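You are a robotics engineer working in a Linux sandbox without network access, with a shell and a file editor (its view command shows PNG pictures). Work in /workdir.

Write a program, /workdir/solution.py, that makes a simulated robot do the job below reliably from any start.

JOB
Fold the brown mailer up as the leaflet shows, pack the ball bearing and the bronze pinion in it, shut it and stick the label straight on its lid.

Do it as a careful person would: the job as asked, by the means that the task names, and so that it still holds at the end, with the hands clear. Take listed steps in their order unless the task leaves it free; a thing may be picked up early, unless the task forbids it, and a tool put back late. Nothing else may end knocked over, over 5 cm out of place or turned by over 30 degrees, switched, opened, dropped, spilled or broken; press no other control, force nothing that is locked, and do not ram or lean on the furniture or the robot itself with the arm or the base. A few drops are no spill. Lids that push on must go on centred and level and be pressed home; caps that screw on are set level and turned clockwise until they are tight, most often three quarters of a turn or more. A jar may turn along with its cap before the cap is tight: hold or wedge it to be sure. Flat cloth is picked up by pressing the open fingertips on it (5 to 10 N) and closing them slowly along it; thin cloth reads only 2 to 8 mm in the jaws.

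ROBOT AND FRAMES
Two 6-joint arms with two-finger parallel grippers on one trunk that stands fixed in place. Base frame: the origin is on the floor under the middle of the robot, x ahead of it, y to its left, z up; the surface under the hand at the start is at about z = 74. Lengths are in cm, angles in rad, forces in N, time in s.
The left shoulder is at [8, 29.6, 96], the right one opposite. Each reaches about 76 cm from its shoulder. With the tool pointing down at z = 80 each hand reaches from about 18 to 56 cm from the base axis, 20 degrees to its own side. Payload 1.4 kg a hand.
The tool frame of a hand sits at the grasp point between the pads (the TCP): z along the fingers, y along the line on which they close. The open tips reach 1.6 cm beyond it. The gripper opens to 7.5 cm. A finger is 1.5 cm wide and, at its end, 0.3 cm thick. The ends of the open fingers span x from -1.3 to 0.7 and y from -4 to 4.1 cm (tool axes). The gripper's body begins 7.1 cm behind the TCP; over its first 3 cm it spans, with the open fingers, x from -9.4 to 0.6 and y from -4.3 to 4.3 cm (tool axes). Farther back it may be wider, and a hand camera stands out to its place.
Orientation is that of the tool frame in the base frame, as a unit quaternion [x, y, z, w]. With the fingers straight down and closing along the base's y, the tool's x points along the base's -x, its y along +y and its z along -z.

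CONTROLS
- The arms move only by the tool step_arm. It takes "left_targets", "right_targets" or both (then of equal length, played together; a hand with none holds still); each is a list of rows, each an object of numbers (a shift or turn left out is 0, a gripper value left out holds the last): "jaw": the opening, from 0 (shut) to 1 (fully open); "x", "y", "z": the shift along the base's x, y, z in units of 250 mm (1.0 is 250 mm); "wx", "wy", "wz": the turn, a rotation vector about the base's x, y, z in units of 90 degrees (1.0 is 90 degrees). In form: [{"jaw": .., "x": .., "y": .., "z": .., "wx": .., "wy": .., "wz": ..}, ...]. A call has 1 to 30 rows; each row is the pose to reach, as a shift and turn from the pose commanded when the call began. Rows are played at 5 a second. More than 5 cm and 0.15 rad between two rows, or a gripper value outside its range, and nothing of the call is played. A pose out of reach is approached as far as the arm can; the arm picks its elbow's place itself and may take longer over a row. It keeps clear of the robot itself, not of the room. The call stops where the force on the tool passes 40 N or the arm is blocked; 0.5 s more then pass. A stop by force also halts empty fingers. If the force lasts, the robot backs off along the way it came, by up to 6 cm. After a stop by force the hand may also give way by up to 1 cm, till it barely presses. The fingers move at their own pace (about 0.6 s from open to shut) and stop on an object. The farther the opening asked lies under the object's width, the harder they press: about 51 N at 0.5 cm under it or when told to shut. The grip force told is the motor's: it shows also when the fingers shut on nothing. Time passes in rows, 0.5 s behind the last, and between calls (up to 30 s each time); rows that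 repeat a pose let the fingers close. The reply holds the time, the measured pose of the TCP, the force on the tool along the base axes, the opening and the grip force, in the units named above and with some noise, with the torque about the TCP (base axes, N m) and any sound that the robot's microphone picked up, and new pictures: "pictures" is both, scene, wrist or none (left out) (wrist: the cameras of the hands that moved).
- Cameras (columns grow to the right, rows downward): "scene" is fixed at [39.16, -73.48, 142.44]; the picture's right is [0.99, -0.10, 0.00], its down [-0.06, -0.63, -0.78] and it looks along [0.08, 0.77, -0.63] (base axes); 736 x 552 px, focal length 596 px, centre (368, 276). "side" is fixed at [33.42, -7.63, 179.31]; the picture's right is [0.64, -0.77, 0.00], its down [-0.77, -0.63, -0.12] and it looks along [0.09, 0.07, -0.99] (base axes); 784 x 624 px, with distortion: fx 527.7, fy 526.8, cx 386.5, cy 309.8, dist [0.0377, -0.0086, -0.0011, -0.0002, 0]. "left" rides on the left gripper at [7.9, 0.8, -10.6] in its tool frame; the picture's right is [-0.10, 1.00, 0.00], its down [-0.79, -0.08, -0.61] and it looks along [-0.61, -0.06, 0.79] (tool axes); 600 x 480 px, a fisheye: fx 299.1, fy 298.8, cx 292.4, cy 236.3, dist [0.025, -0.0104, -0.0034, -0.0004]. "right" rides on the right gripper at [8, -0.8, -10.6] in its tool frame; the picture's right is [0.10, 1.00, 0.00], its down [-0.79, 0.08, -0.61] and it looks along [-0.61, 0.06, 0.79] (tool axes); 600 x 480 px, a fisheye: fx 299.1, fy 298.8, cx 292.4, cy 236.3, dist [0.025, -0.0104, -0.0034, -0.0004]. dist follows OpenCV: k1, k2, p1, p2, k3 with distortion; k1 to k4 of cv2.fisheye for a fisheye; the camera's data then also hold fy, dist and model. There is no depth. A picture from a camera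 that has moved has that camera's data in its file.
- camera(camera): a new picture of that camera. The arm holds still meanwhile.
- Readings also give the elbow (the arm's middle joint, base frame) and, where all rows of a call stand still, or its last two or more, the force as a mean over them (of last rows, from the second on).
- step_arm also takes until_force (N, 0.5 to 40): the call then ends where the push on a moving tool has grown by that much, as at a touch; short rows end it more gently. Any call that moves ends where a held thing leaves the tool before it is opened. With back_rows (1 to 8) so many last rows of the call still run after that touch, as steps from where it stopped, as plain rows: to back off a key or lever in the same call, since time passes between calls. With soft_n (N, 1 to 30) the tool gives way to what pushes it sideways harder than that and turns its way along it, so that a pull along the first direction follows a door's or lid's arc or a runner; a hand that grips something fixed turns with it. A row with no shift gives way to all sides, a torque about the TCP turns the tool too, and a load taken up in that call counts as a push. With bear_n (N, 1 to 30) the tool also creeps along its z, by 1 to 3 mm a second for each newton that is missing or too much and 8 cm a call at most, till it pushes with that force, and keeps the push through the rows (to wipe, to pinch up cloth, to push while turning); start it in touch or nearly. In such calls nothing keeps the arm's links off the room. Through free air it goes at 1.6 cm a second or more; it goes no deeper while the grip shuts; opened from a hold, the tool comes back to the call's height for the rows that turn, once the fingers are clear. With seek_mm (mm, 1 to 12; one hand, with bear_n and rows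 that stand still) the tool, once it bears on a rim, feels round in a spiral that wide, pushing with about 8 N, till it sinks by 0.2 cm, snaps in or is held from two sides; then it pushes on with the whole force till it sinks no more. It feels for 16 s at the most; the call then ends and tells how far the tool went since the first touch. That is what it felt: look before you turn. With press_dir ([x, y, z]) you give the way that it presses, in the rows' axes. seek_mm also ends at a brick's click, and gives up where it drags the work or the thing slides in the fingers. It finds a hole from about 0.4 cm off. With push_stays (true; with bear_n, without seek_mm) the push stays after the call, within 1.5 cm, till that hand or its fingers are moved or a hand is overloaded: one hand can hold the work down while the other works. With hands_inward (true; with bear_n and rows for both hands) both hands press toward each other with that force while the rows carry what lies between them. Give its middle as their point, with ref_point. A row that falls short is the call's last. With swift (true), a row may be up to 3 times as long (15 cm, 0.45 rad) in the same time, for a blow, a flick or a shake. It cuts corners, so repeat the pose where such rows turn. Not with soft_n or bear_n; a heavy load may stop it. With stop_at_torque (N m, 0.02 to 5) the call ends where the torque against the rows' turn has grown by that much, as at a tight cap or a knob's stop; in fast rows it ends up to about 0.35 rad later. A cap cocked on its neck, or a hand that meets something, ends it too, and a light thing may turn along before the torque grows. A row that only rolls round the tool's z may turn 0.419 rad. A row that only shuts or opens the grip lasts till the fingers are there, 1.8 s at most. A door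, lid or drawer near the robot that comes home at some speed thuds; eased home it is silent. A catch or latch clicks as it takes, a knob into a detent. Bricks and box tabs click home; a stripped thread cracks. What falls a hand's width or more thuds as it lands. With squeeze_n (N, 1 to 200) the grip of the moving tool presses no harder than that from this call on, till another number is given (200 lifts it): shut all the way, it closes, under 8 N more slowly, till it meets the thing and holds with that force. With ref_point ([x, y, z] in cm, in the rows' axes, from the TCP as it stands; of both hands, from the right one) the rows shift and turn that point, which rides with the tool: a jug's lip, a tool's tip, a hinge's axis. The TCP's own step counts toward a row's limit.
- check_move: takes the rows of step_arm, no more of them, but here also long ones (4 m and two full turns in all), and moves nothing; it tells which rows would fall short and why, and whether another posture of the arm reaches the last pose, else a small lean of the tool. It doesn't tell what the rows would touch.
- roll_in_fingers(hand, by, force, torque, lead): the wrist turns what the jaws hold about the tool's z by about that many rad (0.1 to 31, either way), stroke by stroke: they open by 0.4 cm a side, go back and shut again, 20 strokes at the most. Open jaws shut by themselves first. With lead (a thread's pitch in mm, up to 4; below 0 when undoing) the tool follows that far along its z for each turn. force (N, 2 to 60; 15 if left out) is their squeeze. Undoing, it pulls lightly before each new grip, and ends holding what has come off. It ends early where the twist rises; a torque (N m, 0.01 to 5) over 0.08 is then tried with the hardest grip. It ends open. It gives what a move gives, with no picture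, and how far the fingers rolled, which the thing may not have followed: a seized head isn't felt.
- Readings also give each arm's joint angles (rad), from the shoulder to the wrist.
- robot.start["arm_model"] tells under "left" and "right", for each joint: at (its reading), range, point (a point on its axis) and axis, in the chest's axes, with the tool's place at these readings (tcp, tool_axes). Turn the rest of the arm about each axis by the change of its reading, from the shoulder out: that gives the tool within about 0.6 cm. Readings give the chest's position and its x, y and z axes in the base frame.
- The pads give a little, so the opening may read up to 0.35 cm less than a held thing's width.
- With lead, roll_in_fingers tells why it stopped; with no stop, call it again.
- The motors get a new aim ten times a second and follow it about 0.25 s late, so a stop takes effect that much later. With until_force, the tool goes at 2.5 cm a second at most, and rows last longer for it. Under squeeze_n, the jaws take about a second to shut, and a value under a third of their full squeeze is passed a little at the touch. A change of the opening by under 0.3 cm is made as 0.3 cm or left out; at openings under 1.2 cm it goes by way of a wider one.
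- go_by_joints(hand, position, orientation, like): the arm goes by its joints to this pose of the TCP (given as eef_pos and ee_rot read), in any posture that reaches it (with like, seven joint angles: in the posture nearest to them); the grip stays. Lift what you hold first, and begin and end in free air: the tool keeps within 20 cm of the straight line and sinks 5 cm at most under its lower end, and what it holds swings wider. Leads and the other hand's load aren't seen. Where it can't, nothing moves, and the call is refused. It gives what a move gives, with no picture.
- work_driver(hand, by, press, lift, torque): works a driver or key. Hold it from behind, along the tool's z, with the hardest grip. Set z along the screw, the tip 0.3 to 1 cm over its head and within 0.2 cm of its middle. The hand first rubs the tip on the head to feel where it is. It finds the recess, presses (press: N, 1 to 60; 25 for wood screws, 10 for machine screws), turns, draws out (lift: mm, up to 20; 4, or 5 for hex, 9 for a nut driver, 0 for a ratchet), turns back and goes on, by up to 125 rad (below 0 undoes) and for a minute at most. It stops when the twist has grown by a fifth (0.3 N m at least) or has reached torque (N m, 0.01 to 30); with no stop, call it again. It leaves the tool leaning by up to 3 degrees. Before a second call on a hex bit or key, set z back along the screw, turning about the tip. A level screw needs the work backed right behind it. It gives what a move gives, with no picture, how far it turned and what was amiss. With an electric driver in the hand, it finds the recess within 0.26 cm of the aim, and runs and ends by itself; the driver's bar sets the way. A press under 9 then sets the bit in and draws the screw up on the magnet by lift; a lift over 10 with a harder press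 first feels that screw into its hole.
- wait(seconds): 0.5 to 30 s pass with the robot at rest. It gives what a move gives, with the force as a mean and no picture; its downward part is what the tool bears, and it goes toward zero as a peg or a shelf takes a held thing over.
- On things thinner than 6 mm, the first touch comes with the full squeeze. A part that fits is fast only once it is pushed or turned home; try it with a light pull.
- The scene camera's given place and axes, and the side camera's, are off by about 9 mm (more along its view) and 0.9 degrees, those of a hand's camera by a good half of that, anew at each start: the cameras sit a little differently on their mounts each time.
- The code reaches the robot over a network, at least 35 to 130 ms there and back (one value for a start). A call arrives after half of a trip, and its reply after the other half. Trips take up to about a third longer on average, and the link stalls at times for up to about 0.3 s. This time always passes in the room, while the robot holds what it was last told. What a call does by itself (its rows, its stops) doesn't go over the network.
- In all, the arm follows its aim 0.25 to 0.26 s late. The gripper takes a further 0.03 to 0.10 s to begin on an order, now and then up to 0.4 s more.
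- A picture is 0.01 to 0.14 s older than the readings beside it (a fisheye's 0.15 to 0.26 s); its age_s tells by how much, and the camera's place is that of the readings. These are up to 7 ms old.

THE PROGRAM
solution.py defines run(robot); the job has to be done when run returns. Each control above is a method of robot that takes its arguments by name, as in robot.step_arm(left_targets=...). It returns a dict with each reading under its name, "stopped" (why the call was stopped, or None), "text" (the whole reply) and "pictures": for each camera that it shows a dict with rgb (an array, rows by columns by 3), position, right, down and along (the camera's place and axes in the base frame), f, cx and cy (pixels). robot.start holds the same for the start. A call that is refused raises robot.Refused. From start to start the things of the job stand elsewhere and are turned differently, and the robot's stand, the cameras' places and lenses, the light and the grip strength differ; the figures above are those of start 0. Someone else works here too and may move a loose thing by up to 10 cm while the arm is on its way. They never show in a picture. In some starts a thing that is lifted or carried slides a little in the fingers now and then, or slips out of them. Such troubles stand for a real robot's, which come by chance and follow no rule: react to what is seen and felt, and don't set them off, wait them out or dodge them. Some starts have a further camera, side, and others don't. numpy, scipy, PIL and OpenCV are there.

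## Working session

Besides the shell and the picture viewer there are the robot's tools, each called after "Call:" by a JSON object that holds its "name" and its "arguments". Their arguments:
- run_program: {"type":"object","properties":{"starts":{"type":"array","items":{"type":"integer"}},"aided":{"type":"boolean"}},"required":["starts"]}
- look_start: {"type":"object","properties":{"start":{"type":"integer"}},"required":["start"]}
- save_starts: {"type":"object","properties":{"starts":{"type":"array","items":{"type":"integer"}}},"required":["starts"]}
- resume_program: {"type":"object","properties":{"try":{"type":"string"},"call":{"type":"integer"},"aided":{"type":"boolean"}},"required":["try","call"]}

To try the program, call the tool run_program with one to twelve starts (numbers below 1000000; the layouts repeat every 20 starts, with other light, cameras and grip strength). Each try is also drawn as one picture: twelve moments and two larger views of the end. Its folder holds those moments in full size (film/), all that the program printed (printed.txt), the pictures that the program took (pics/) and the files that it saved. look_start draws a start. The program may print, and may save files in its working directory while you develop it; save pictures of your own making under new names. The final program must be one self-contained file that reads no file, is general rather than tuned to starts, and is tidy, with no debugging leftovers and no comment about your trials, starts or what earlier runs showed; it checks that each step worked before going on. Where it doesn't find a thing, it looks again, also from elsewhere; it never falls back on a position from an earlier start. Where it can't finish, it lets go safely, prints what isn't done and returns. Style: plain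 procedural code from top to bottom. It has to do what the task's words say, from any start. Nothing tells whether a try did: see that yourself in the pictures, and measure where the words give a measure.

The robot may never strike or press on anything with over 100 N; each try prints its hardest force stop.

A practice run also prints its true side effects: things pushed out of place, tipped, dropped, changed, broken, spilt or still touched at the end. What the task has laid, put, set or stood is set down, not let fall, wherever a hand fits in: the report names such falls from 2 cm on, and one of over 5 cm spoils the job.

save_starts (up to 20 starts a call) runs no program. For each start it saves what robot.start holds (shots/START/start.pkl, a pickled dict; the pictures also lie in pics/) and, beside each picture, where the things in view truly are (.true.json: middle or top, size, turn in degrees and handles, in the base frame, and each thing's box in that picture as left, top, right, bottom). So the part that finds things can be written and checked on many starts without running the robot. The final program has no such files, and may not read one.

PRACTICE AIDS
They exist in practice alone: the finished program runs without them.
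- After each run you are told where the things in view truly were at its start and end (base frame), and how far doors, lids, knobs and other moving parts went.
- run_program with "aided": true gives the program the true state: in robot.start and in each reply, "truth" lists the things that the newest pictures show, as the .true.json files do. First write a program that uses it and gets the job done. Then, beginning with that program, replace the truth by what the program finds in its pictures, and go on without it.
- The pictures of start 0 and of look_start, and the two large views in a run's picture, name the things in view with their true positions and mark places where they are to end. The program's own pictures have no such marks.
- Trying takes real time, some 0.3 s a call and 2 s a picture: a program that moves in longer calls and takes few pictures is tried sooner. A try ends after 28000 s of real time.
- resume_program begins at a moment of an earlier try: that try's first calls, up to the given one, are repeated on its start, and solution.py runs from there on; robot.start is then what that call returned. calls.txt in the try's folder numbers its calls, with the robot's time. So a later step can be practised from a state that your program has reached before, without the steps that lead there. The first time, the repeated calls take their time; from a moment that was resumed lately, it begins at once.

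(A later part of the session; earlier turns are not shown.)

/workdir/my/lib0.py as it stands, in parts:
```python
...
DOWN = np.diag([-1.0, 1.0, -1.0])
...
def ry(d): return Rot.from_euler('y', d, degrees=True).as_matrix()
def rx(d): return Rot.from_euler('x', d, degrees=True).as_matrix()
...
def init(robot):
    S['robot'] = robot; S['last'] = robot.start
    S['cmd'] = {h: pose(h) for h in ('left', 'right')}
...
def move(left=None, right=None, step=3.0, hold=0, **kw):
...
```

View /workdir/my/b.png

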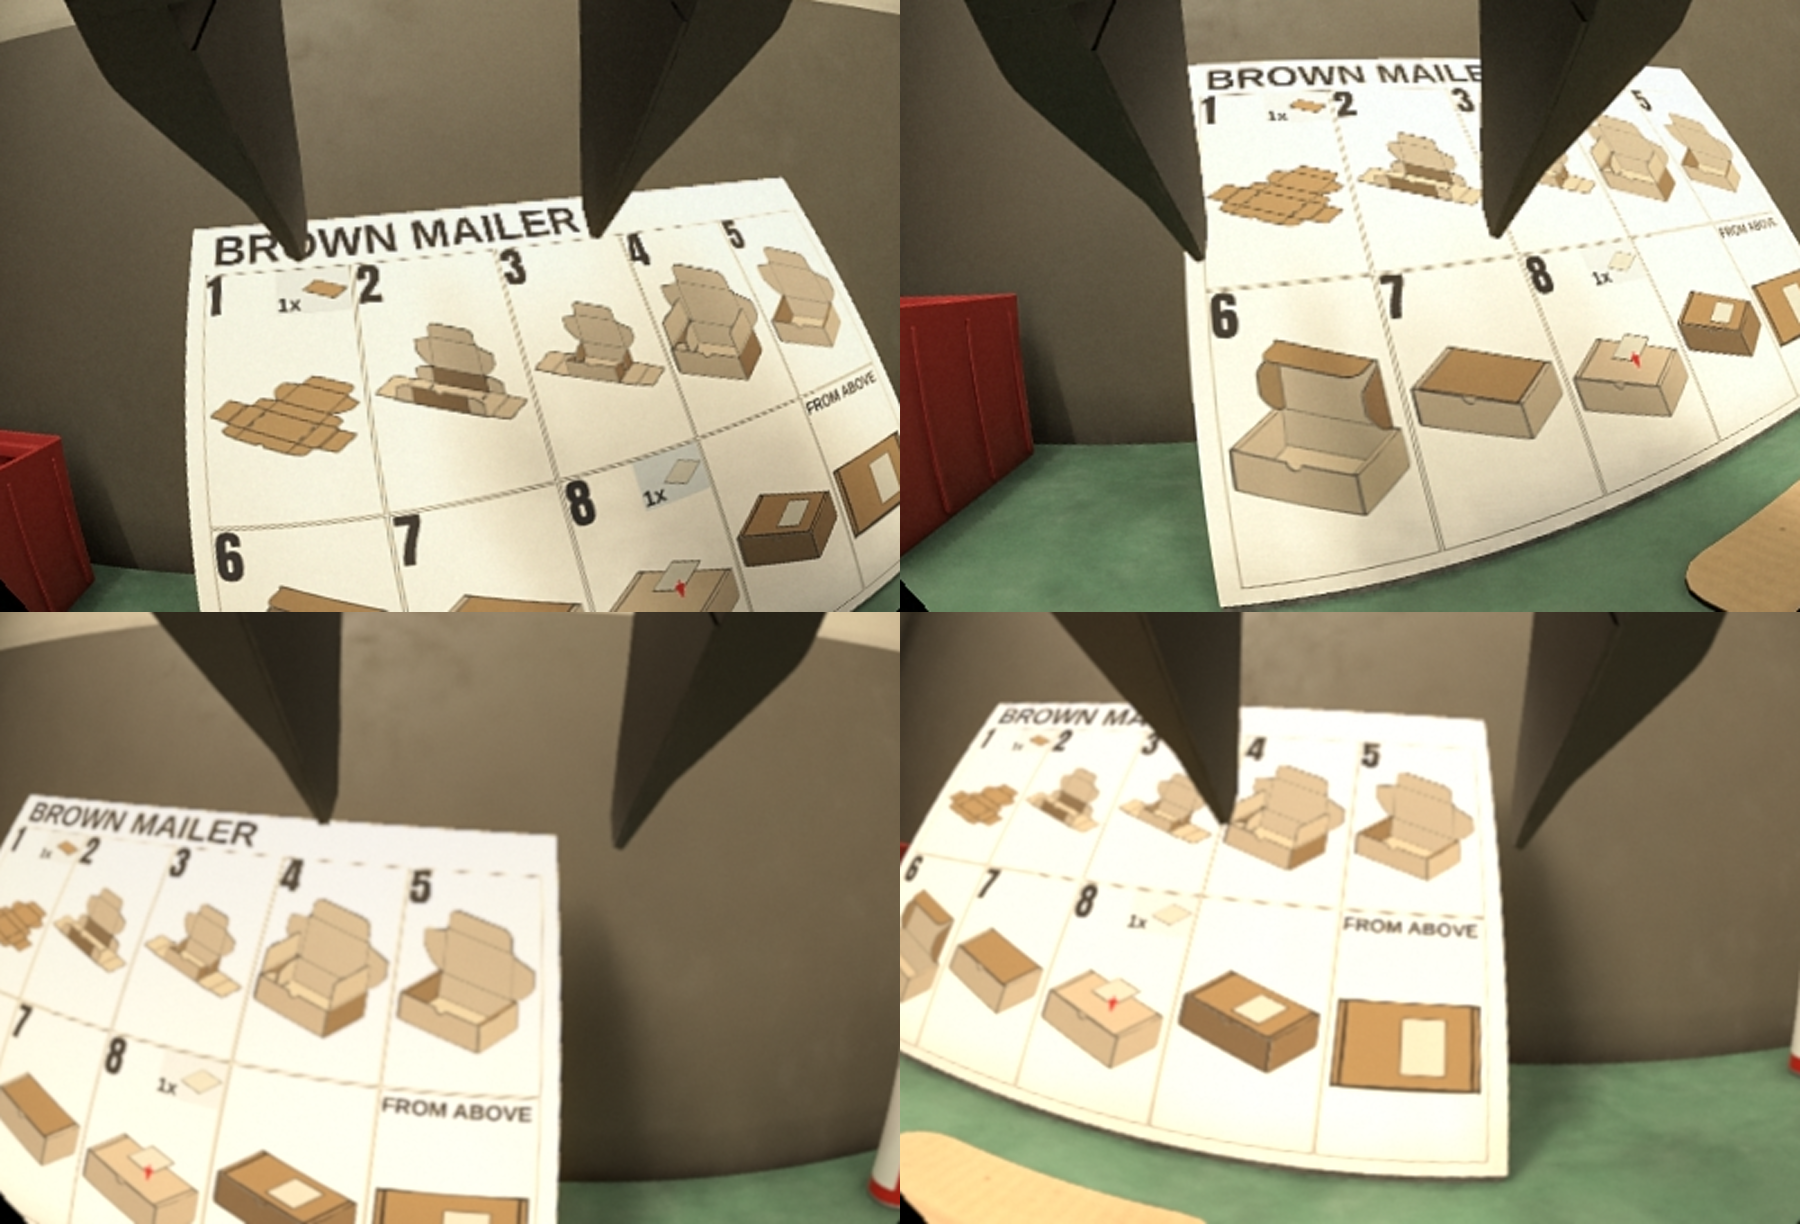

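```bash
cd /workdir
cat my/lib0.py > solution.py; cat >> solution.py <<'EOF'
def run(robot):
    init(robot)
    r = move(right=([42,-35,100],ry(-20)@DOWN))
    for j in (1,.75,.5,.25,0):
        r = move(right=([42,-35,100],ry(-20)@DOWN,j), pictures='wrist', hold=6)
    r = move(right=([48,-47,112],ry(-90)@DOWN,1), pictures='scene', hold=3)
    print(r['text'])
    for a in (45,90):
        r = move(right=([48,-47,112],rx(a)@ry(-90)@DOWN,1), pictures='scene', hold=3)
    r = move(right=([48,-47,112],rx(90)@ry(-90)@DOWN,0), pictures='scene', hold=5)
    r = move(right=([48,-47,112],rx(45)@ry(-90)@DOWN,0), pictures='scene', hold=5)
    r = move(right=([48,-47,112],rx(-45)@ry(-90)@DOWN,0), pictures='scene', hold=5)
    r = move(right=([48,-47,112],rx(-45)@ry(-90)@DOWN,1), pictures='scene', hold=5)
    r = robot.check_move(right_targets=[dict(x=2.0)])
    print(r)
    r = robot.check_move(right_targets=[dict(y=1.0),dict(y=2.0),dict(y=3.0),dict(x=-0.6,y=3.7,z=-0.4)])
    print(r)
    r = move(right=([85,-47,112],rx(-45)@ry(-90)@DOWN,1), hold=5)
    print(r['text'])
    print(r.keys())
EOF
python3 - <<'EOF'
import cv2,numpy as np,pickle
# leaflet crops from the side cameras
def proj(c,P):
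    d=np.array(P)-c['position']; x=d@c['right']/(d@c['along']); y=d@c['down']/(d@c['along'])
    return np.array([c['cx']+c['f']*x,c['cy']+c['f']*y])
ims=[]
for i in range(20):
    s=pickle.load(open(f'/workdir/shots/{i}/start.pkl','rb'))
    best=None
    for n in ('scene','side'):
        c=s['pictures'][n]
        d=c['position']-np.array([86,3,87]); q=(d@np.array([-.8,0,.6]))/np.linalg.norm(d)**2
        p=proj(c,[84,-8,83])
        ok=20<p[0]<c['rgb'].shape[1]-20 and 20<p[1]<c['rgb'].shape[0]-20
        if ok and (best is None or q>best[0]): best=(q,c,p)
    if best is None: ims.append(np.zeros((280,280,3),np.uint8)); continue
    q,c,p=best
    ims.append(cv2.resize(cv2.getRectSubPix(c['rgb'][:,:,::-1].copy(),(140,140),tuple(p)),None,fx=2,fy=2,interpolation=cv2.INTER_CUBIC))
cv2.imwrite('/workdir/my/a.png',np.vstack([np.hstack(ims[k:k+5]) for k in range(0,20,5)]))
EOF
```

```text
(no output)
```

View /workdir/my/a.png

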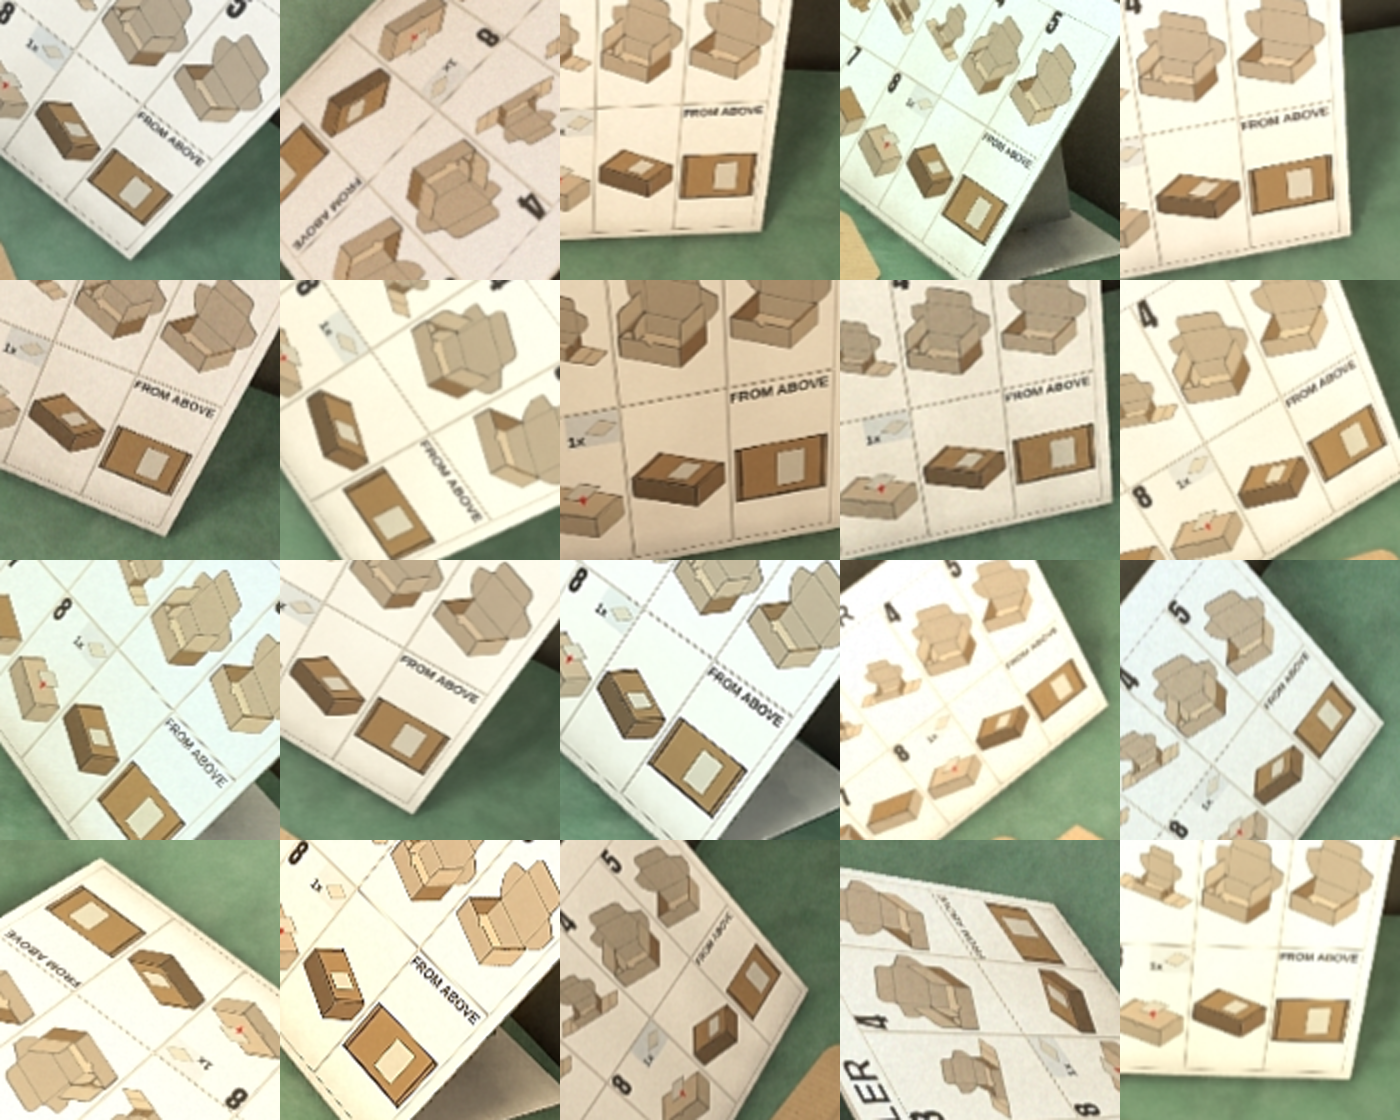

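Call:
{"name": "run_program", "arguments": {"starts": [2]}}

```text
start 2: the program ran to its end; ended at 37 s after 16 calls; force stops 0; side effects: none; picture: runs/004_start2/film.png
truly, at the start (base frame, cm): brown mailer middle [43.0, -0.7, 74.1], turned -83.0 degrees; ball bearing middle [45.4, 35.4, 76.0], turned -93.0 degrees; brown mailer inside top [43.4, -0.7, 74.3], turned -83.0 degrees; bronze pinion middle [55.4, 35.0, 76.0], turned -93.0 degrees; label middle [47.3, -33.3, 81.5], turned -70.0 degrees; brown mailer right front ear middle [35.6, -13.3, 74.1], turned to -0.0 degrees (shut 90.0, open 0.0); brown mailer front wall middle [34.1, -1.8, 74.1], turned to 0.0 degrees (shut 90.0, open 0.0); brown mailer right outer wall middle [44.4, -13.0, 74.1], turned to -0.0 degrees (shut 90.0, open 0.0); brown mailer right wall top middle [44.8, -16.4, 74.1], turned to 0.0 degrees (shut 90.0, open 0.0); brown mailer right inner wall middle [45.2, -19.7, 74.1], turned to 0.0 degrees (shut 90.0, open 0.0); brown mailer left front ear middle [32.9, 9.8, 74.1], turned to -0.0 degrees (shut 90.0, open 0.0); brown mailer right back ear middle [53.1, -11.2, 74.1], turned to 0.0 degrees (shut 90.0, open 0.0); brown mailer back wall middle [51.9, 0.3, 74.1], turned to -0.0 degrees (shut 90.0, open 0.0); brown mailer left outer wall middle [41.5, 11.6, 74.1], turned to -0.0 degrees (shut 90.0, open 0.0); label feeder middle [51.5, -31.7, 77.7], turned -70.0 degrees; brown mailer left wall top middle [41.1, 15.0, 74.1], turned to 0.0 degrees (shut 90.0, open 0.0)
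truly, at the end (base frame, cm): brown mailer middle [43.0, -0.7, 74.1], turned -83.0 degrees; ball bearing middle [45.4, 35.4, 76.0], turned -93.0 degrees; brown mailer inside top [43.4, -0.7, 74.3], turned -83.0 degrees; bronze pinion middle [55.4, 35.0, 76.0], turned -93.0 degrees; label middle [47.3, -33.3, 81.5], turned -70.0 degrees; lid middle [90.0, -44.0, 89.3], turned -78.0 degrees; bench oil can middle [90.0, -44.0, 82.1], turned -78.0 degrees; parts board middle [50.4, 35.2, 74.6], turned -93.0 degrees; wooden mallet middle [78.0, -66.5, 77.0], turned -2.0 degrees; brown mailer left inner wall middle [40.7, 18.3, 74.1], turned to 0.0 degrees (shut 90.0, open 0.0); label feeder middle [51.5, -31.7, 77.7], turned -70.0 degrees; brown mailer left wall top middle [41.1, 15.0, 74.1], turned to 0.0 degrees (shut 90.0, open 0.0)
truly, parts that move: brown mailer right front ear turns from 90 (shut) to 0 (open) degrees: -0 at the start, -0 to -0 on the way, -0 at the end; brown mailer front wall turns from 90 (shut) to 0 (open) degrees: 0 at the start, 0 to 0 on the way, 0 at the end; brown mailer right outer wall turns from 90 (shut) to 0 (open) degrees: -0 at the start, -0 to -0 on the way, -0 at the end; brown mailer right wall top turns from 90 (shut) to 0 (open) degrees: 0 at the start, 0 to 0 on the way, 0 at the end; brown mailer right inner wall turns from 90 (shut) to 0 (open) degrees: 0 at the start, 0 to 0 on the way, 0 at the end; brown mailer left front ear turns from 90 (shut) to 0 (open) degrees: -0 at the start, -0 to -0 on the way, -0 at the end; brown mailer right back ear turns from 90 (shut) to 0 (open) degrees: 0 at the start, 0 to 0 on the way, 0 at the end; brown mailer back wall turns from 90 (shut) to 0 (open) degrees: -0 at the start,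 -0 to -0 on the way, -0 at the end
F [0.0, 0.0, 1.3] w 0.0 None
right want [ 48. -47. 112.] got [ 47.97 -47.1  111.21] rot err [0.77 0.67 0.28] F [-0.4, -0.2, -1.0] w 0.0 None
right want [ 48. -47. 112.] got [ 48.11 -47.14 111.79] rot err [0.98 0.56 0.29] F [2.6, -1.2, 0.1] w 0.0 None
right want [ 48. -47. 112.] got [ 48.17 -47.1  111.86] rot err [ 0.54  0.41 -0.08] F [1.4, -0.6, 1.1] w 7.5 None
{'stopped': None, 'text': 'right hand would fall short: row 1 (row 1: the arm is stretched; short by 19.8 cm and 0.0 rad; no clear posture reaches the last pose from here)', 'right hand would fall short': 'row 1 (row 1: the arm is stretched; short by 19.8 cm and 0.0 rad; no clear posture reaches the last pose from here)', 'pictures': {}}
{'stopped': None, 'text': 'right hand would fall short: row 3, 4 (row 3: the arm is stretched; short by 9.8 cm and 0.0 rad; no clear posture reaches the last pose from here)', 'right hand would fall short': 'row 3, 4 (row 3: the arm is stretched; short by 9.8 cm and 0.0 rad; no clear posture reaches the last pose from here)', 'pictures': {}}
right want [ 85. -47. 112.] got [ 78.22 -46.7  112.42] rot err [ 0.46 -0.52  0.22] F [-3.8, 1.3, -2.0] w 7.5 None
t: 36.6
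left_eef_pos: [24.24, 48.69, 98.31]
left_ee_rot: [-0.001, 1.0, 0.007, 0.001]
left_force: [-0.1, 0.1, 0.1]
left_ft_torque: [-0.01, 0.04, 0.01]
left_width: 7.5
left_grip_force: 0.1
left_joint angles: [-0.686, 0.072, 0.0, 1.738, 1.321, 1.58, -0.684]
left_elbow: [8.99, 32.49, 122.28]
right_eef_pos: [78.22, -46.7, 112.42]
right_ee_rot: [-0.268, 0.651, -0.268, 0.658]
right_force: [-3.8, 1.3, -2.0]
right_ft_torque: [-0.01, -0.1, 0.05]
right_width: 7.5
right_grip_force: 0.1
right_joint angles: [-0.241, 1.134, 0.0, 0.346, 0.08, 1.326, -0.777]
right_elbow: [31.18, -36.19, 107.11]
right hand out of reach, approached as far as the arm can: row 11 (row 11: the arm is stretched; short by 1.0 cm and 0.0 rad)
right joints allow a turn about the tool's z of: [0.0, -1.222]
chest position: [-0.02, -0.01, 96.02]
chest axes: [[1.0, 0.0, 0.0], [0.0, 1.0, 0.0], [0.0, 0.0, 1.0]]
dict_keys(['stopped', 'text', 't', 'left_eef_pos', 'left_ee_rot', 'left_force', 'left_ft_torque', 'left_width', 'left_grip_force', 'left_joint angles', 'left_elbow', 'right_eef_pos', 'right_ee_rot', 'right_force', 'right_ft_torque', 'right_width', 'right_grip_force', 'right_joint angles', 'right_elbow', 'right hand out of reach, approached as far as the arm can', "right joints allow a turn about the tool's z of", 'chest position', 'chest axes', 'pictures'])
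```

```bash
cd /workdir; ls runs/004_start2/pics | grep png | tr '\n' ' '; grep want runs/004_start2/printed.txt | cut -c1-110; python3 -c "
import cv2,numpy as np
f=['007','008','009','010','011','012']
ims=[cv2.imread(f'runs/004_start2/pics/{i}_scene.png')[:420,200:] for i in f]
ims=[(255*(im/255.)**0.6).astype(np.uint8) for im in ims]
cv2.imwrite('my/b.png',np.vstack([np.hstack(ims[:3]),np.hstack(ims[3:])]))
f=['002','004','006']
ims=[cv2.imread(f'runs/004_start2/pics/{i}_right.png') for i in f]
ims=[(255*(im/255.)**0.6).astype(np.uint8) for im in ims]
cv2.imwrite('my/a.png',np.hstack(ims))
"
```

```text
000_left.png 000_right.png 000_scene.png 000_side.png 002_right.png 003_right.png 005_right.png 006_right.png 007_right.png 009_scene.png 010_scene.png 011_scene.png 012_scene.png 013_scene.png 014_scene.png 015_scene.png right want [ 42. -35. 100.] got [ 41.54 -34.93 100.  ] rot err [-0.28  0.55 -0.4 ] F [-1.0, -0.1, 0.1] w 7.5 N
right want [ 42. -35. 100.] got [ 41.55 -34.97  99.99] rot err [-0.26  0.66 -0.51] F [-2.8, 0.9, -0.7] w 7.5 N
right want [ 42. -35. 100.] got [ 41.56 -34.92 100.  ] rot err [ 0.04  0.55 -0.23] F [-1.9, 0.4, -1.3] w 5.61 
right want [ 42. -35. 100.] got [ 41.59 -34.92 100.  ] rot err [ 0.04  0.55 -0.23] F [-1.6, 0.7, -0.7] w 3.8 N
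right want [ 42. -35. 100.] got [ 41.63 -34.93 100.02] rot err [-0.07  0.42 -0.25] F [-1.5, 0.4, -1.1] w 1.89 
right want [ 42. -35. 100.] got [ 41.67 -34.93 100.03] rot err [-0.07  0.3  -0.25] F [-1.0, 0.8, -0.3] w 0.0 N
right want [ 48. -47. 112.] got [ 47.97 -46.91 112.44] rot err [-0.24 -0.   -0.08] F [0.4, 0.2, 1.4] w 7.48 No
right want [ 48. -47. 112.] got [ 47.87 -46.82 111.82] rot err [-0.18  0.38 -0.28] F [-0.3, 1.3, -0.5] w 7.48 
right want [ 48. -47. 112.] got [ 48.04 -46.83 112.53] rot err [-0.57 -0.34 -0.  ] F [-0.5, 0.6, 1.3] w 7.48 N
right want [ 48. -47. 112.] got [ 48.04 -46.85 112.53] rot err [-0.69 -0.46 -0.  ] F [0.0, 0.0, 1.3] w 0.0 Non
right want [ 48. -47. 112.] got [ 47.97 -47.1  111.21] rot err [0.77 0.67 0.28] F [-0.4, -0.2, -1.0] w 0.0 Non
right want [ 48. -47. 112.] got [ 48.11 -47.14 111.79] rot err [0.98 0.56 0.29] F [2.6, -1.2, 0.1] w 0.0 None
right want [ 48. -47. 112.] got [ 48.17 -47.1  111.86] rot err [ 0.54  0.41 -0.08] F [1.4, -0.6, 1.1] w 7.5 No
right want [ 85. -47. 112.] got [ 78.22 -46.7  112.42] rot err [ 0.46 -0.52  0.22] F [-3.8, 1.3, -2.0] w 7.5 N[ WARN:0@0.010] global loadsave.cpp:275 findDecoder imread_('runs/004_start2/pics/007_scene.png'): can't open/read file: check file path/integrity
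Traceback (most recent call last):
  File "<string>", line 4, in <module>
    ims=[cv2.imread(f'runs/004_start2/pics/{i}_scene.png')[:420,200:] for i in f]
         ~~~~~~~~~~~~~~~~~~~~~~~~~~~~~~~~~~~~~~~~~~~~~~~~~^^^^^^^^^^^
TypeError: 'NoneType' object is not subscriptable
```

View /workdir/my/b.png

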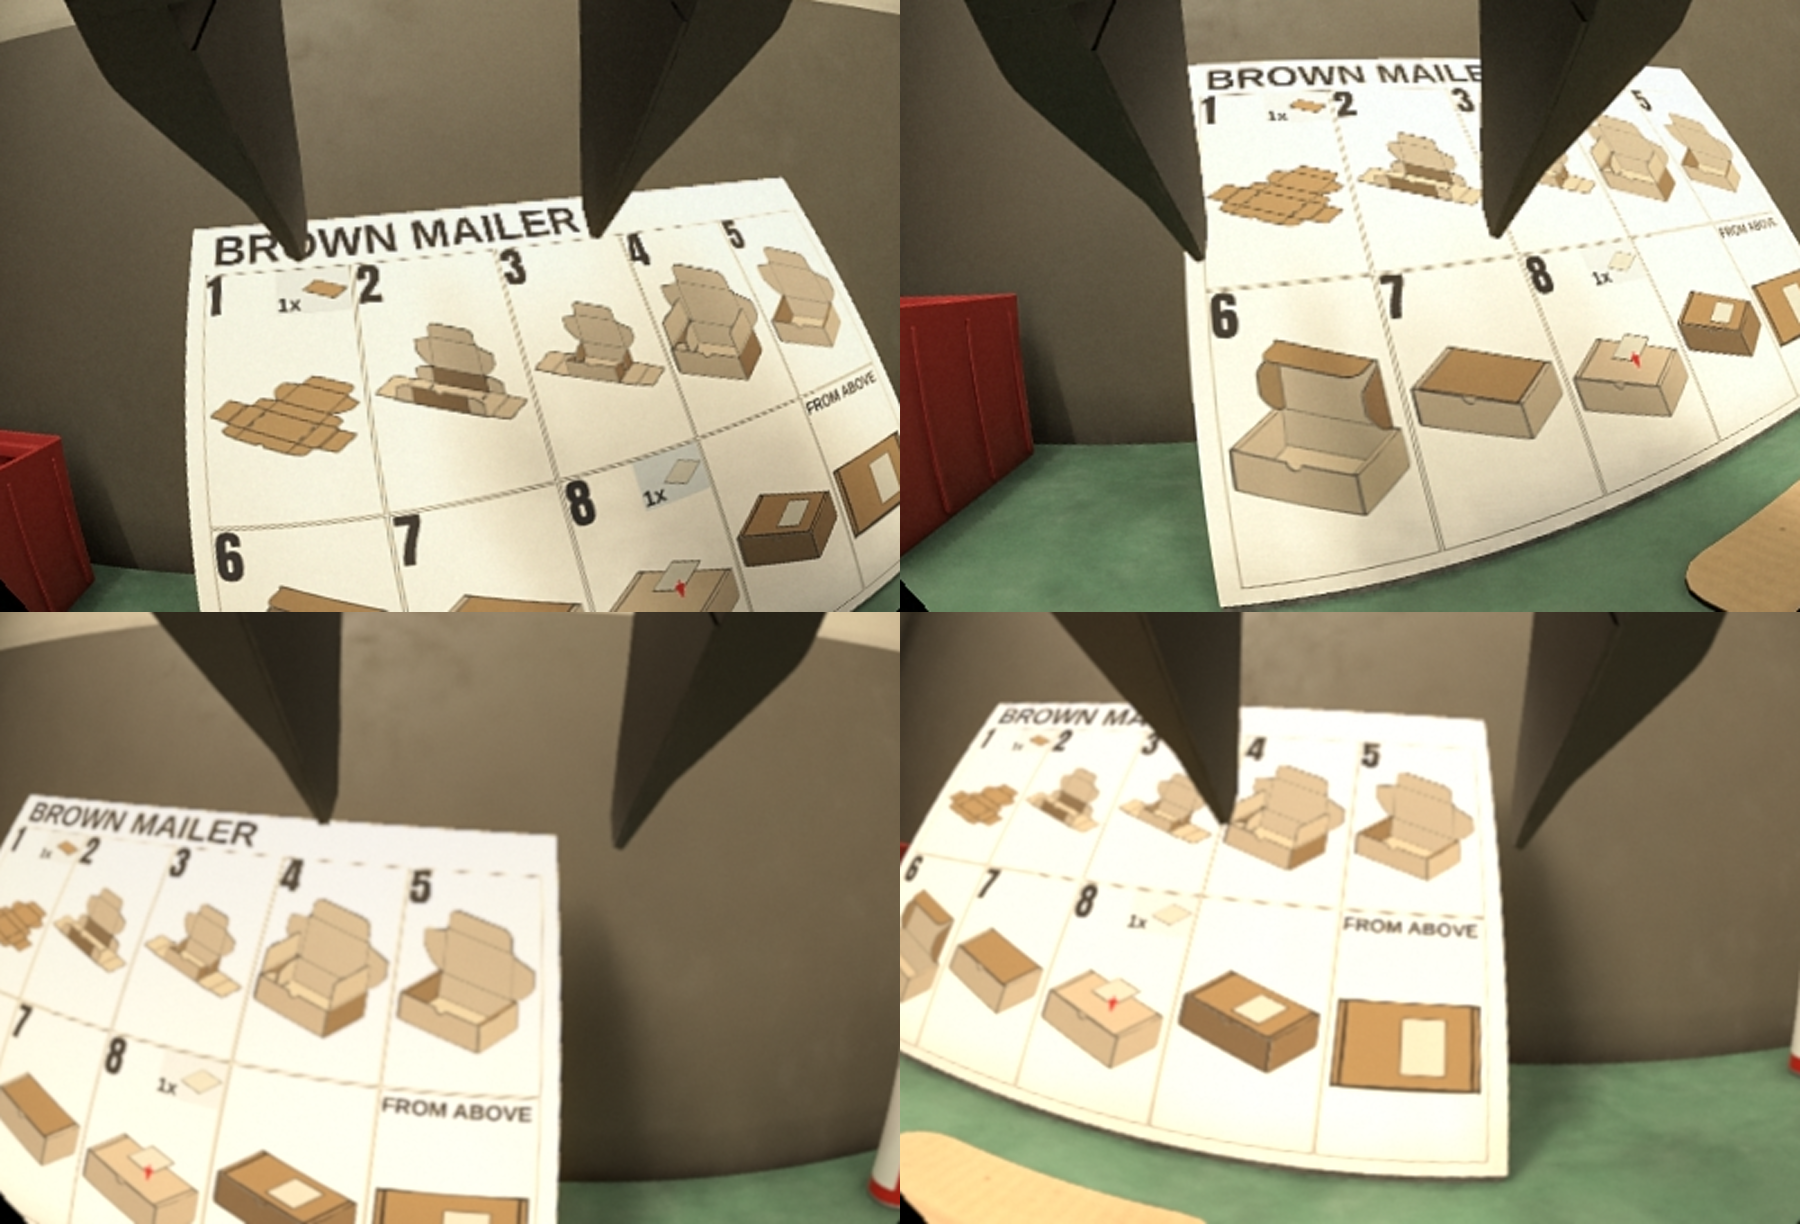

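View /workdir/my/a.png

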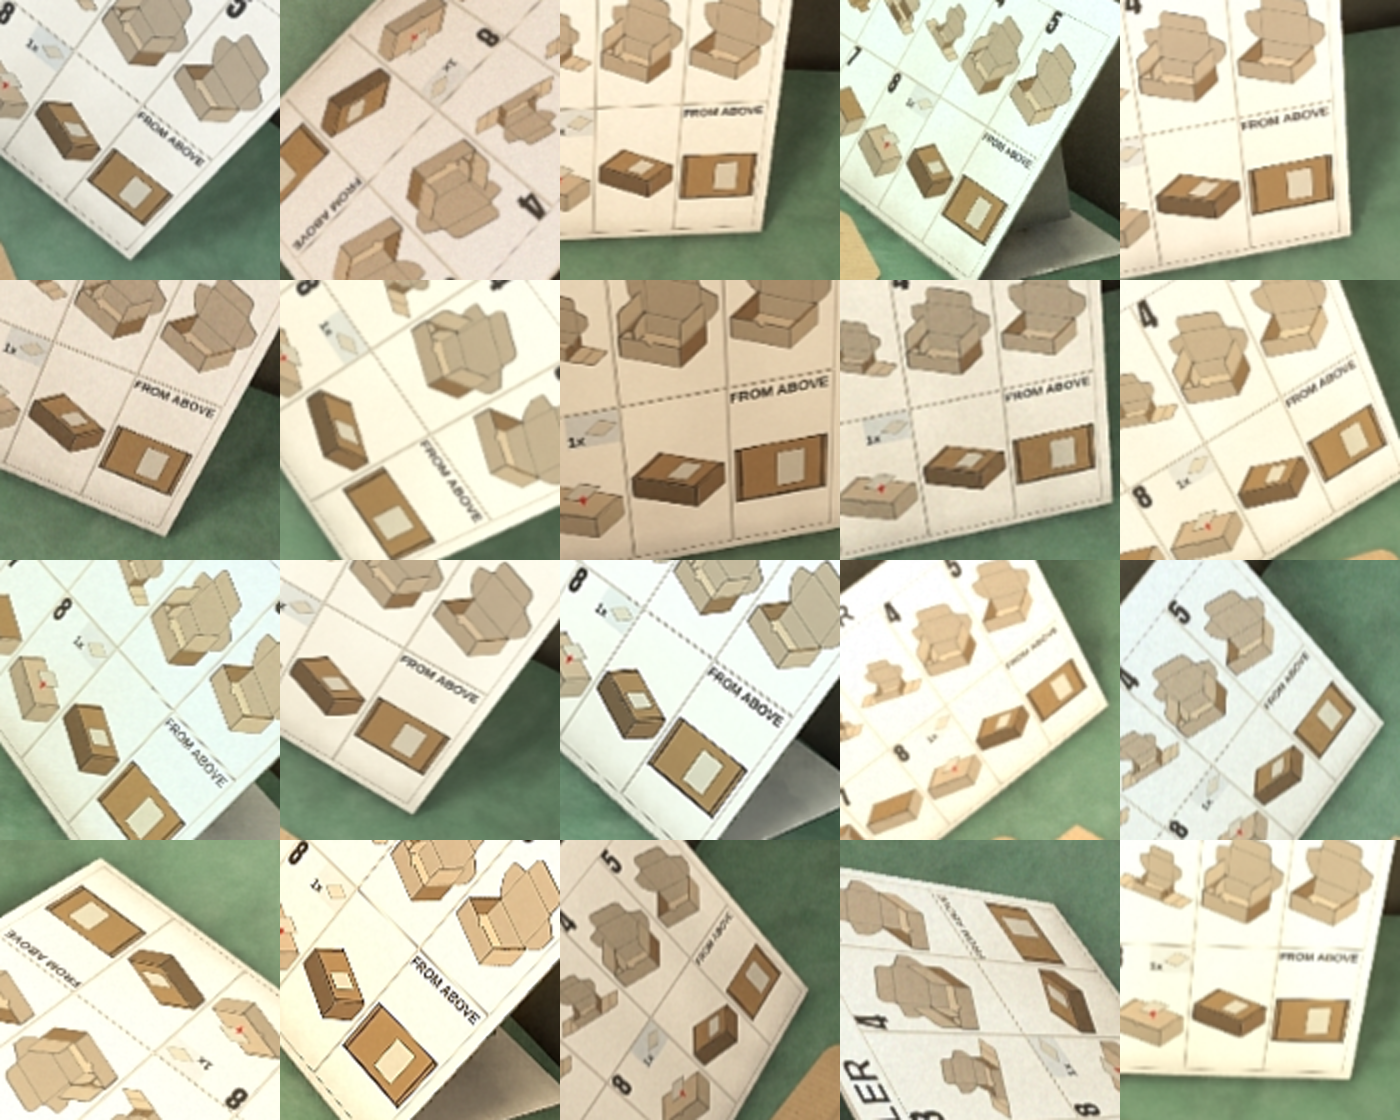

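```bash
cd /workdir; cat > my/mont.py <<'EOF'
#!/usr/bin/env python3
"""mont.py RUN CAM [sel] [cols] [scale] [crop x0,y0,x1,y1] [gamma] -> my/a.png ; RUN = number or 'last'; CAM regex; sel python slice or list"""
import sys,glob,os,re,cv2,numpy as np
out='/workdir/my/a.png'
if os.path.exists(out): os.remove(out)
a=sys.argv[1:]+[None]*7
runs=sorted(glob.glob('/workdir/runs/*'),key=lambda p:int(os.path.basename(p).split('_')[0]))
run=runs[int(a[0].replace('last','-1'))] if a[0][0] in 'l-' else [r for r in runs if int(os.path.basename(r).split('_')[0])==int(a[0])][0]
if a[1]=='film': fs=sorted(glob.glob(run+'/film/*.png'))
elif a[1].startswith('own'): fs=sorted(f for f in glob.glob(run+'/**/*.jpg',recursive=True) if re.search(a[1][3:],os.path.basename(f)))
else: fs=sorted(f for f in glob.glob(run+'/pics/*.png') if re.search(a[1],os.path.basename(f)))
print(run,len(fs))
if a[2] and a[2]!='-':
    fs=eval('fs[%s]'%a[2]) if ':' in a[2] else [fs[int(k)] for k in a[2].split(',')]
cols=int(a[3] or 3); sc=float(a[4] or 1); g=float(a[6] or 1)
ims=[]
for f in fs:
    im=cv2.imread(f)
    if re.search('pics/.*(left|right)',f): im=im[::-1,::-1].copy()
    if a[5] and a[5]!='-':
        x0,y0,x1,y1=map(int,a[5].split(',')); im=im[y0:y1,x0:x1]
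    im=cv2.resize(im,None,fx=sc,fy=sc,interpolation=cv2.INTER_CUBIC if sc>1 else cv2.INTER_AREA)
    im=(255*(im/255.)**g).astype(np.uint8)
    cv2.putText(im,os.path.basename(f)[:-4],(4,16),0,.5,(0,255,255),1); ims.append(im)
H=max(i.shape[0] for i in ims); W=max(i.shape[1] for i in ims)
M=np.zeros((H*((len(ims)+cols-1)//cols),W*cols,3),np.uint8)
for k,im in enumerate(ims): M[k//cols*H:k//cols*H+im.shape[0],k%cols*W:k%cols*W+im.shape[1]]=im
cv2.imwrite(out,M); print(M.shape)
EOF
chmod +x my/mont.py; my/mont.py last scene 1:7 3 0.9 200,0,736,420 0.6
```

```text
/workdir/runs/004_start2 8
(756, 1446, 3)
```

View /workdir/my/a.png

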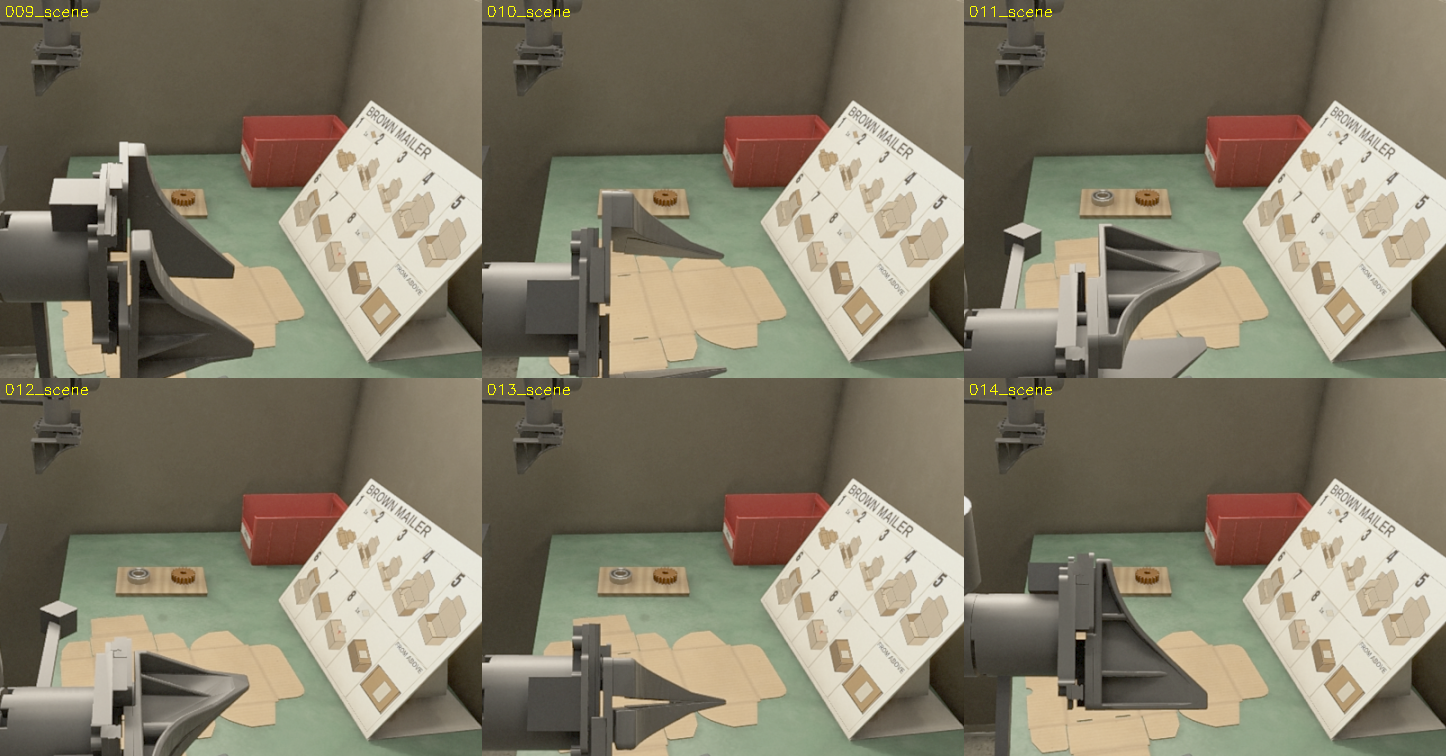

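```bash
cd /workdir; python3 - <<'EOF'
import cv2,numpy as np,json,sys
sys.path.insert(0,'my')
from lib0 import *
def rect(n,p,R,ax,off):
    c=json.load(open(f'runs/004_start2/pics/{n}_scene.json')); im=cv2.imread(f'runs/004_start2/pics/{n}_scene.png')
    s=36; zs=np.arange(-17,4,1/s); As=np.arange(-11,11,1/s) if ax==0 else np.arange(-8,8,1/s)
    Z,A=np.meshgrid(zs,As); L=np.zeros(Z.shape+(3,)); L[...,2]=Z; L[...,ax]=A; L[...,1-ax]=off
    d=L@R.T+p-np.array(c['position']); w=d@np.array(c['along'])
    o=cv2.remap(im,(c['cx']+c['f']*(d@np.array(c['right']))/w).astype('f4'),(c['cy']+c['f']*(d@np.array(c['down']))/w).astype('f4'),cv2.INTER_CUBIC)
    o=(255*(o/255.)**.55).astype(np.uint8)
    for z in range(-16,4):
        cv2.line(o,(int((z-zs[0])*s),0),(int((z-zs[0])*s),2000),(0,0,255) if z==0 else (255,200,0),1); cv2.putText(o,str(z),(int((z-zs[0])*s),12),0,.4,(0,255,255))
    for a in range(-11,11):
        cv2.line(o,(0,int((a-As[0])*s)),(2000,int((a-As[0])*s)),(0,0,255) if a==0 else (255,200,0),1); cv2.putText(o,str(a),(0,int((a-As[0])*s)),0,.4,(0,255,255))
    return o
a=rect('014',np.array([48.11,-47.14,111.79]),rx(-45)@ry(-90)@DOWN,0,0)
b=rect('013',np.array([47.97,-47.1,111.21]),rx(45)@ry(-90)@DOWN,1,-1)
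b=np.vstack([b,np.zeros((a.shape[0]-b.shape[0],b.shape[1],3),np.uint8)])
cv2.imwrite('my/a.png',np.hstack([a,b]))
EOF
```

```text
(no output)
```

View /workdir/my/a.png

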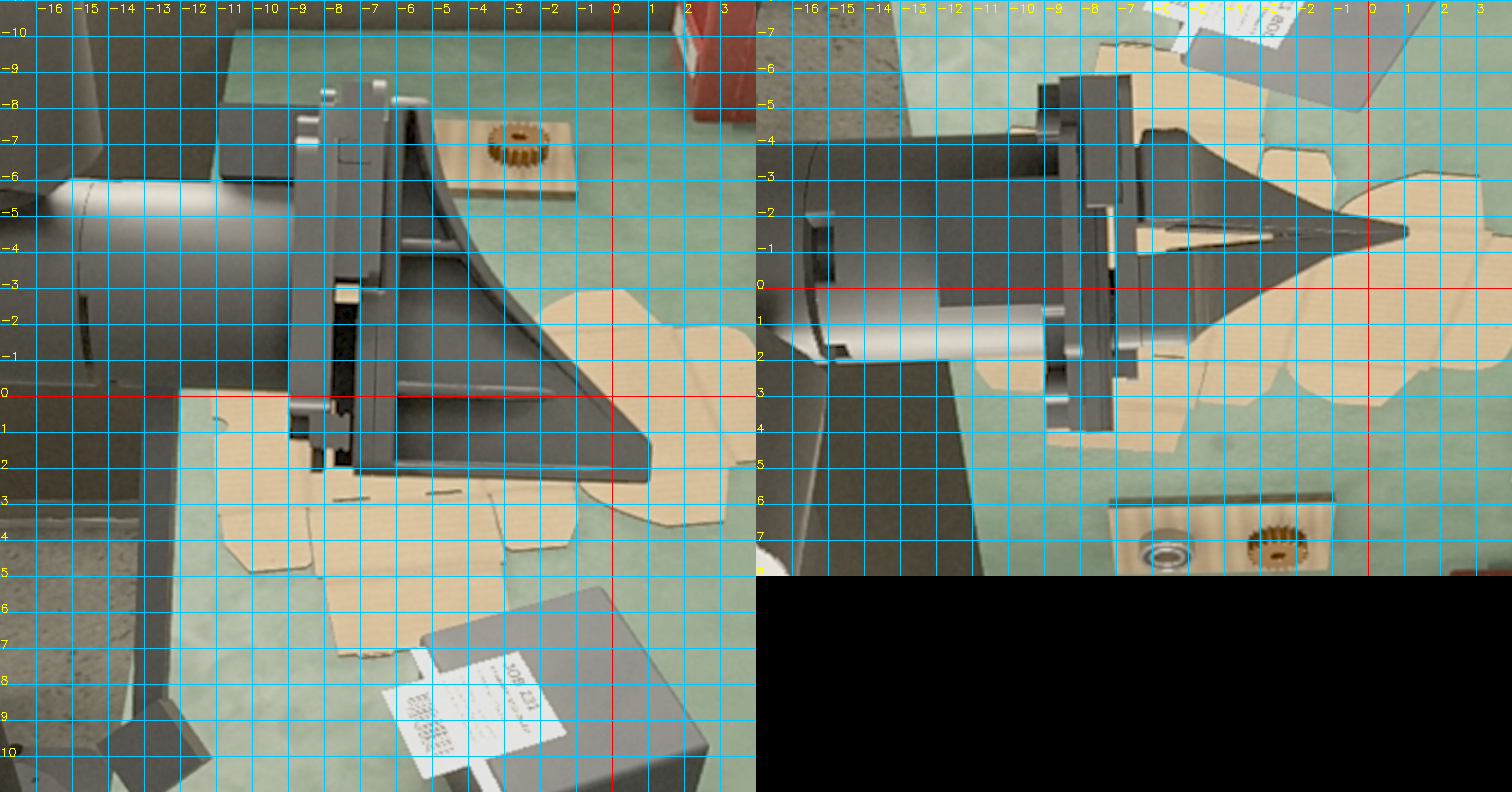

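```bash
cd /workdir
cat > my/kin.py <<'EOF'
import numpy as np, pickle
from scipy.spatial.transform import Rotation as Rot
np.set_printoptions(precision=2, suppress=True, linewidth=200)
DOWN = np.diag([-1.0, 1.0, -1.0])
def rot(a, t):
    K = np.array([[0,-a[2],a[1]],[a[2],0,-a[0]],[-a[1],a[0],0]])
    return np.eye(3)+np.sin(t)*K+(1-np.cos(t))*K@K
def rz(d): return rot((0,0,1),np.radians(d))
def ry(d): return rot((0,1,0),np.radians(d))
def rx(d): return rot((1,0,0),np.radians(d))
def ori(az, tilt, roll=0): return rz(az)@ry(-tilt)@DOWN@rz(roll)
J=[0,1,3,4,5,6]
def load(start):
    A={}
    for h in ('left','right'):
        m=start['arm_model'][h]; c=np.array(start['chest position'])
        ax=np.array(m['axis'])[J]; ax/=np.linalg.norm(ax,axis=1)[:,None]
        A[h]=dict(at=np.array(m['at'])[J],rng=np.array(m['range'])[J],pt=np.array(m['point'])[J]+c,ax=ax,tcp=np.array(m['tcp'])+c,R=Rot.from_matrix(np.array(m['tool_axes']).T).as_matrix())
    return A
def fk(a,q):
    R=np.eye(3); t=np.zeros(3); P=[];X=[]
    for i in range(6):
        P.append(R@a['pt'][i]+t); X.append(R@a['ax'][i])
        Ri=rot(a['ax'][i],q[i]-a['at'][i]); t=t+R@(a['pt'][i]-Ri@a['pt'][i]); R=R@Ri
    return R@a['tcp']+t, R@a['R'], np.array(P), np.array(X)
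def ik(a,p,R,q0=None,it=60):
    q=a['at'].copy() if q0 is None else np.array(q0,float)
    for _ in range(it):
        pp,RR,P,X=fk(a,q)
        e=np.r_[p-pp,20*Rot.from_matrix(R@RR.T).as_rotvec()]
        if np.linalg.norm(e)<1e-2: break
        Jm=np.vstack([np.cross(X,pp-P).T,20*X.T])
        d=np.linalg.solve(Jm.T@Jm+1.0*np.eye(6),Jm.T@e); d*=min(1,.4/np.abs(d).max())
        q=np.clip(q+d,a['rng'][:,0],a['rng'][:,1])
    return q,np.linalg.norm(e)
ARMS=load(pickle.load(open('/workdir/shots/0/start.pkl','rb')))
EOF
cat > my/t1.py <<'EOF'
from kin import *
a=ARMS['right']
for az,tilt,roll in [(0,0,0),(40,0,0),(40,0,90),(40,15,0),(40,30,0),(40,45,90),(90,30,90),(90,45,90),(90,55,90),(0,45,90),(135,35,90),(180,20,0)]:
    print('az',az,'tilt',tilt,'roll',roll,end=': ')
    out=[]
    for y in (-22,-12,0,10):
        xs=[]
        for x in range(22,80,2):
            ok=False
            for rr in {roll,-roll}:
                q,e=ik(a,np.array([x,y,76.]),ori(az,tilt,rr),it=30)
                ok|= e<.05 and q[2]>0.3
            if ok: xs.append(x)
        out.append(f'y{y}: {min(xs)}-{max(xs)}' if xs else f'y{y}: none')
    print(out)
EOF
cd my; time python3 t1.py
```

```text
az 0 tilt 0 roll 0: ['y-22: 22-54', 'y-12: 22-50', 'y0: 22-44', 'y10: 22-36']
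az 40 tilt 0 roll 0: ['y-22: 22-54', 'y-12: 22-50', 'y0: 22-44', 'y10: 22-34']
az 40 tilt 0 roll 90: ['y-22: 22-60', 'y-12: 22-56', 'y0: 22-50', 'y10: 22-42']
az 40 tilt 15 roll 0: ['y-22: 22-60', 'y-12: 22-58', 'y0: 22-52', 'y10: 22-44']
az 40 tilt 30 roll 0: ['y-22: 22-64', 'y-12: 22-64', 'y0: 22-58', 'y10: 22-52']
az 40 tilt 45 roll 90: ['y-22: 26-74', 'y-12: 24-74', 'y0: 22-70', 'y10: 22-64']
az 90 tilt 30 roll 90: ['y-22: 22-54', 'y-12: 22-54', 'y0: 22-52', 'y10: 22-46']
az 90 tilt 45 roll 90: ['y-22: 22-54', 'y-12: 22-54', 'y0: 22-54', 'y10: 22-50']
az 90 tilt 55 roll 90: ['y-22: 22-52', 'y-12: 22-54', 'y0: 22-54', 'y10: 22-52']
az 0 tilt 45 roll 90: ['y-22: 22-76', 'y-12: 22-74', 'y0: 22-70', 'y10: 22-54']
az 135 tilt 35 roll 90: ['y-22: 22-44', 'y-12: 22-44', 'y0: 22-40', 'y10: 22-34']
az 180 tilt 20 roll 0: ['y-22: none', 'y-12: none', 'y0: none', 'y10: 22-24']
real	0m13.589s
user	0m13.642s
sys	0m0.072s
```

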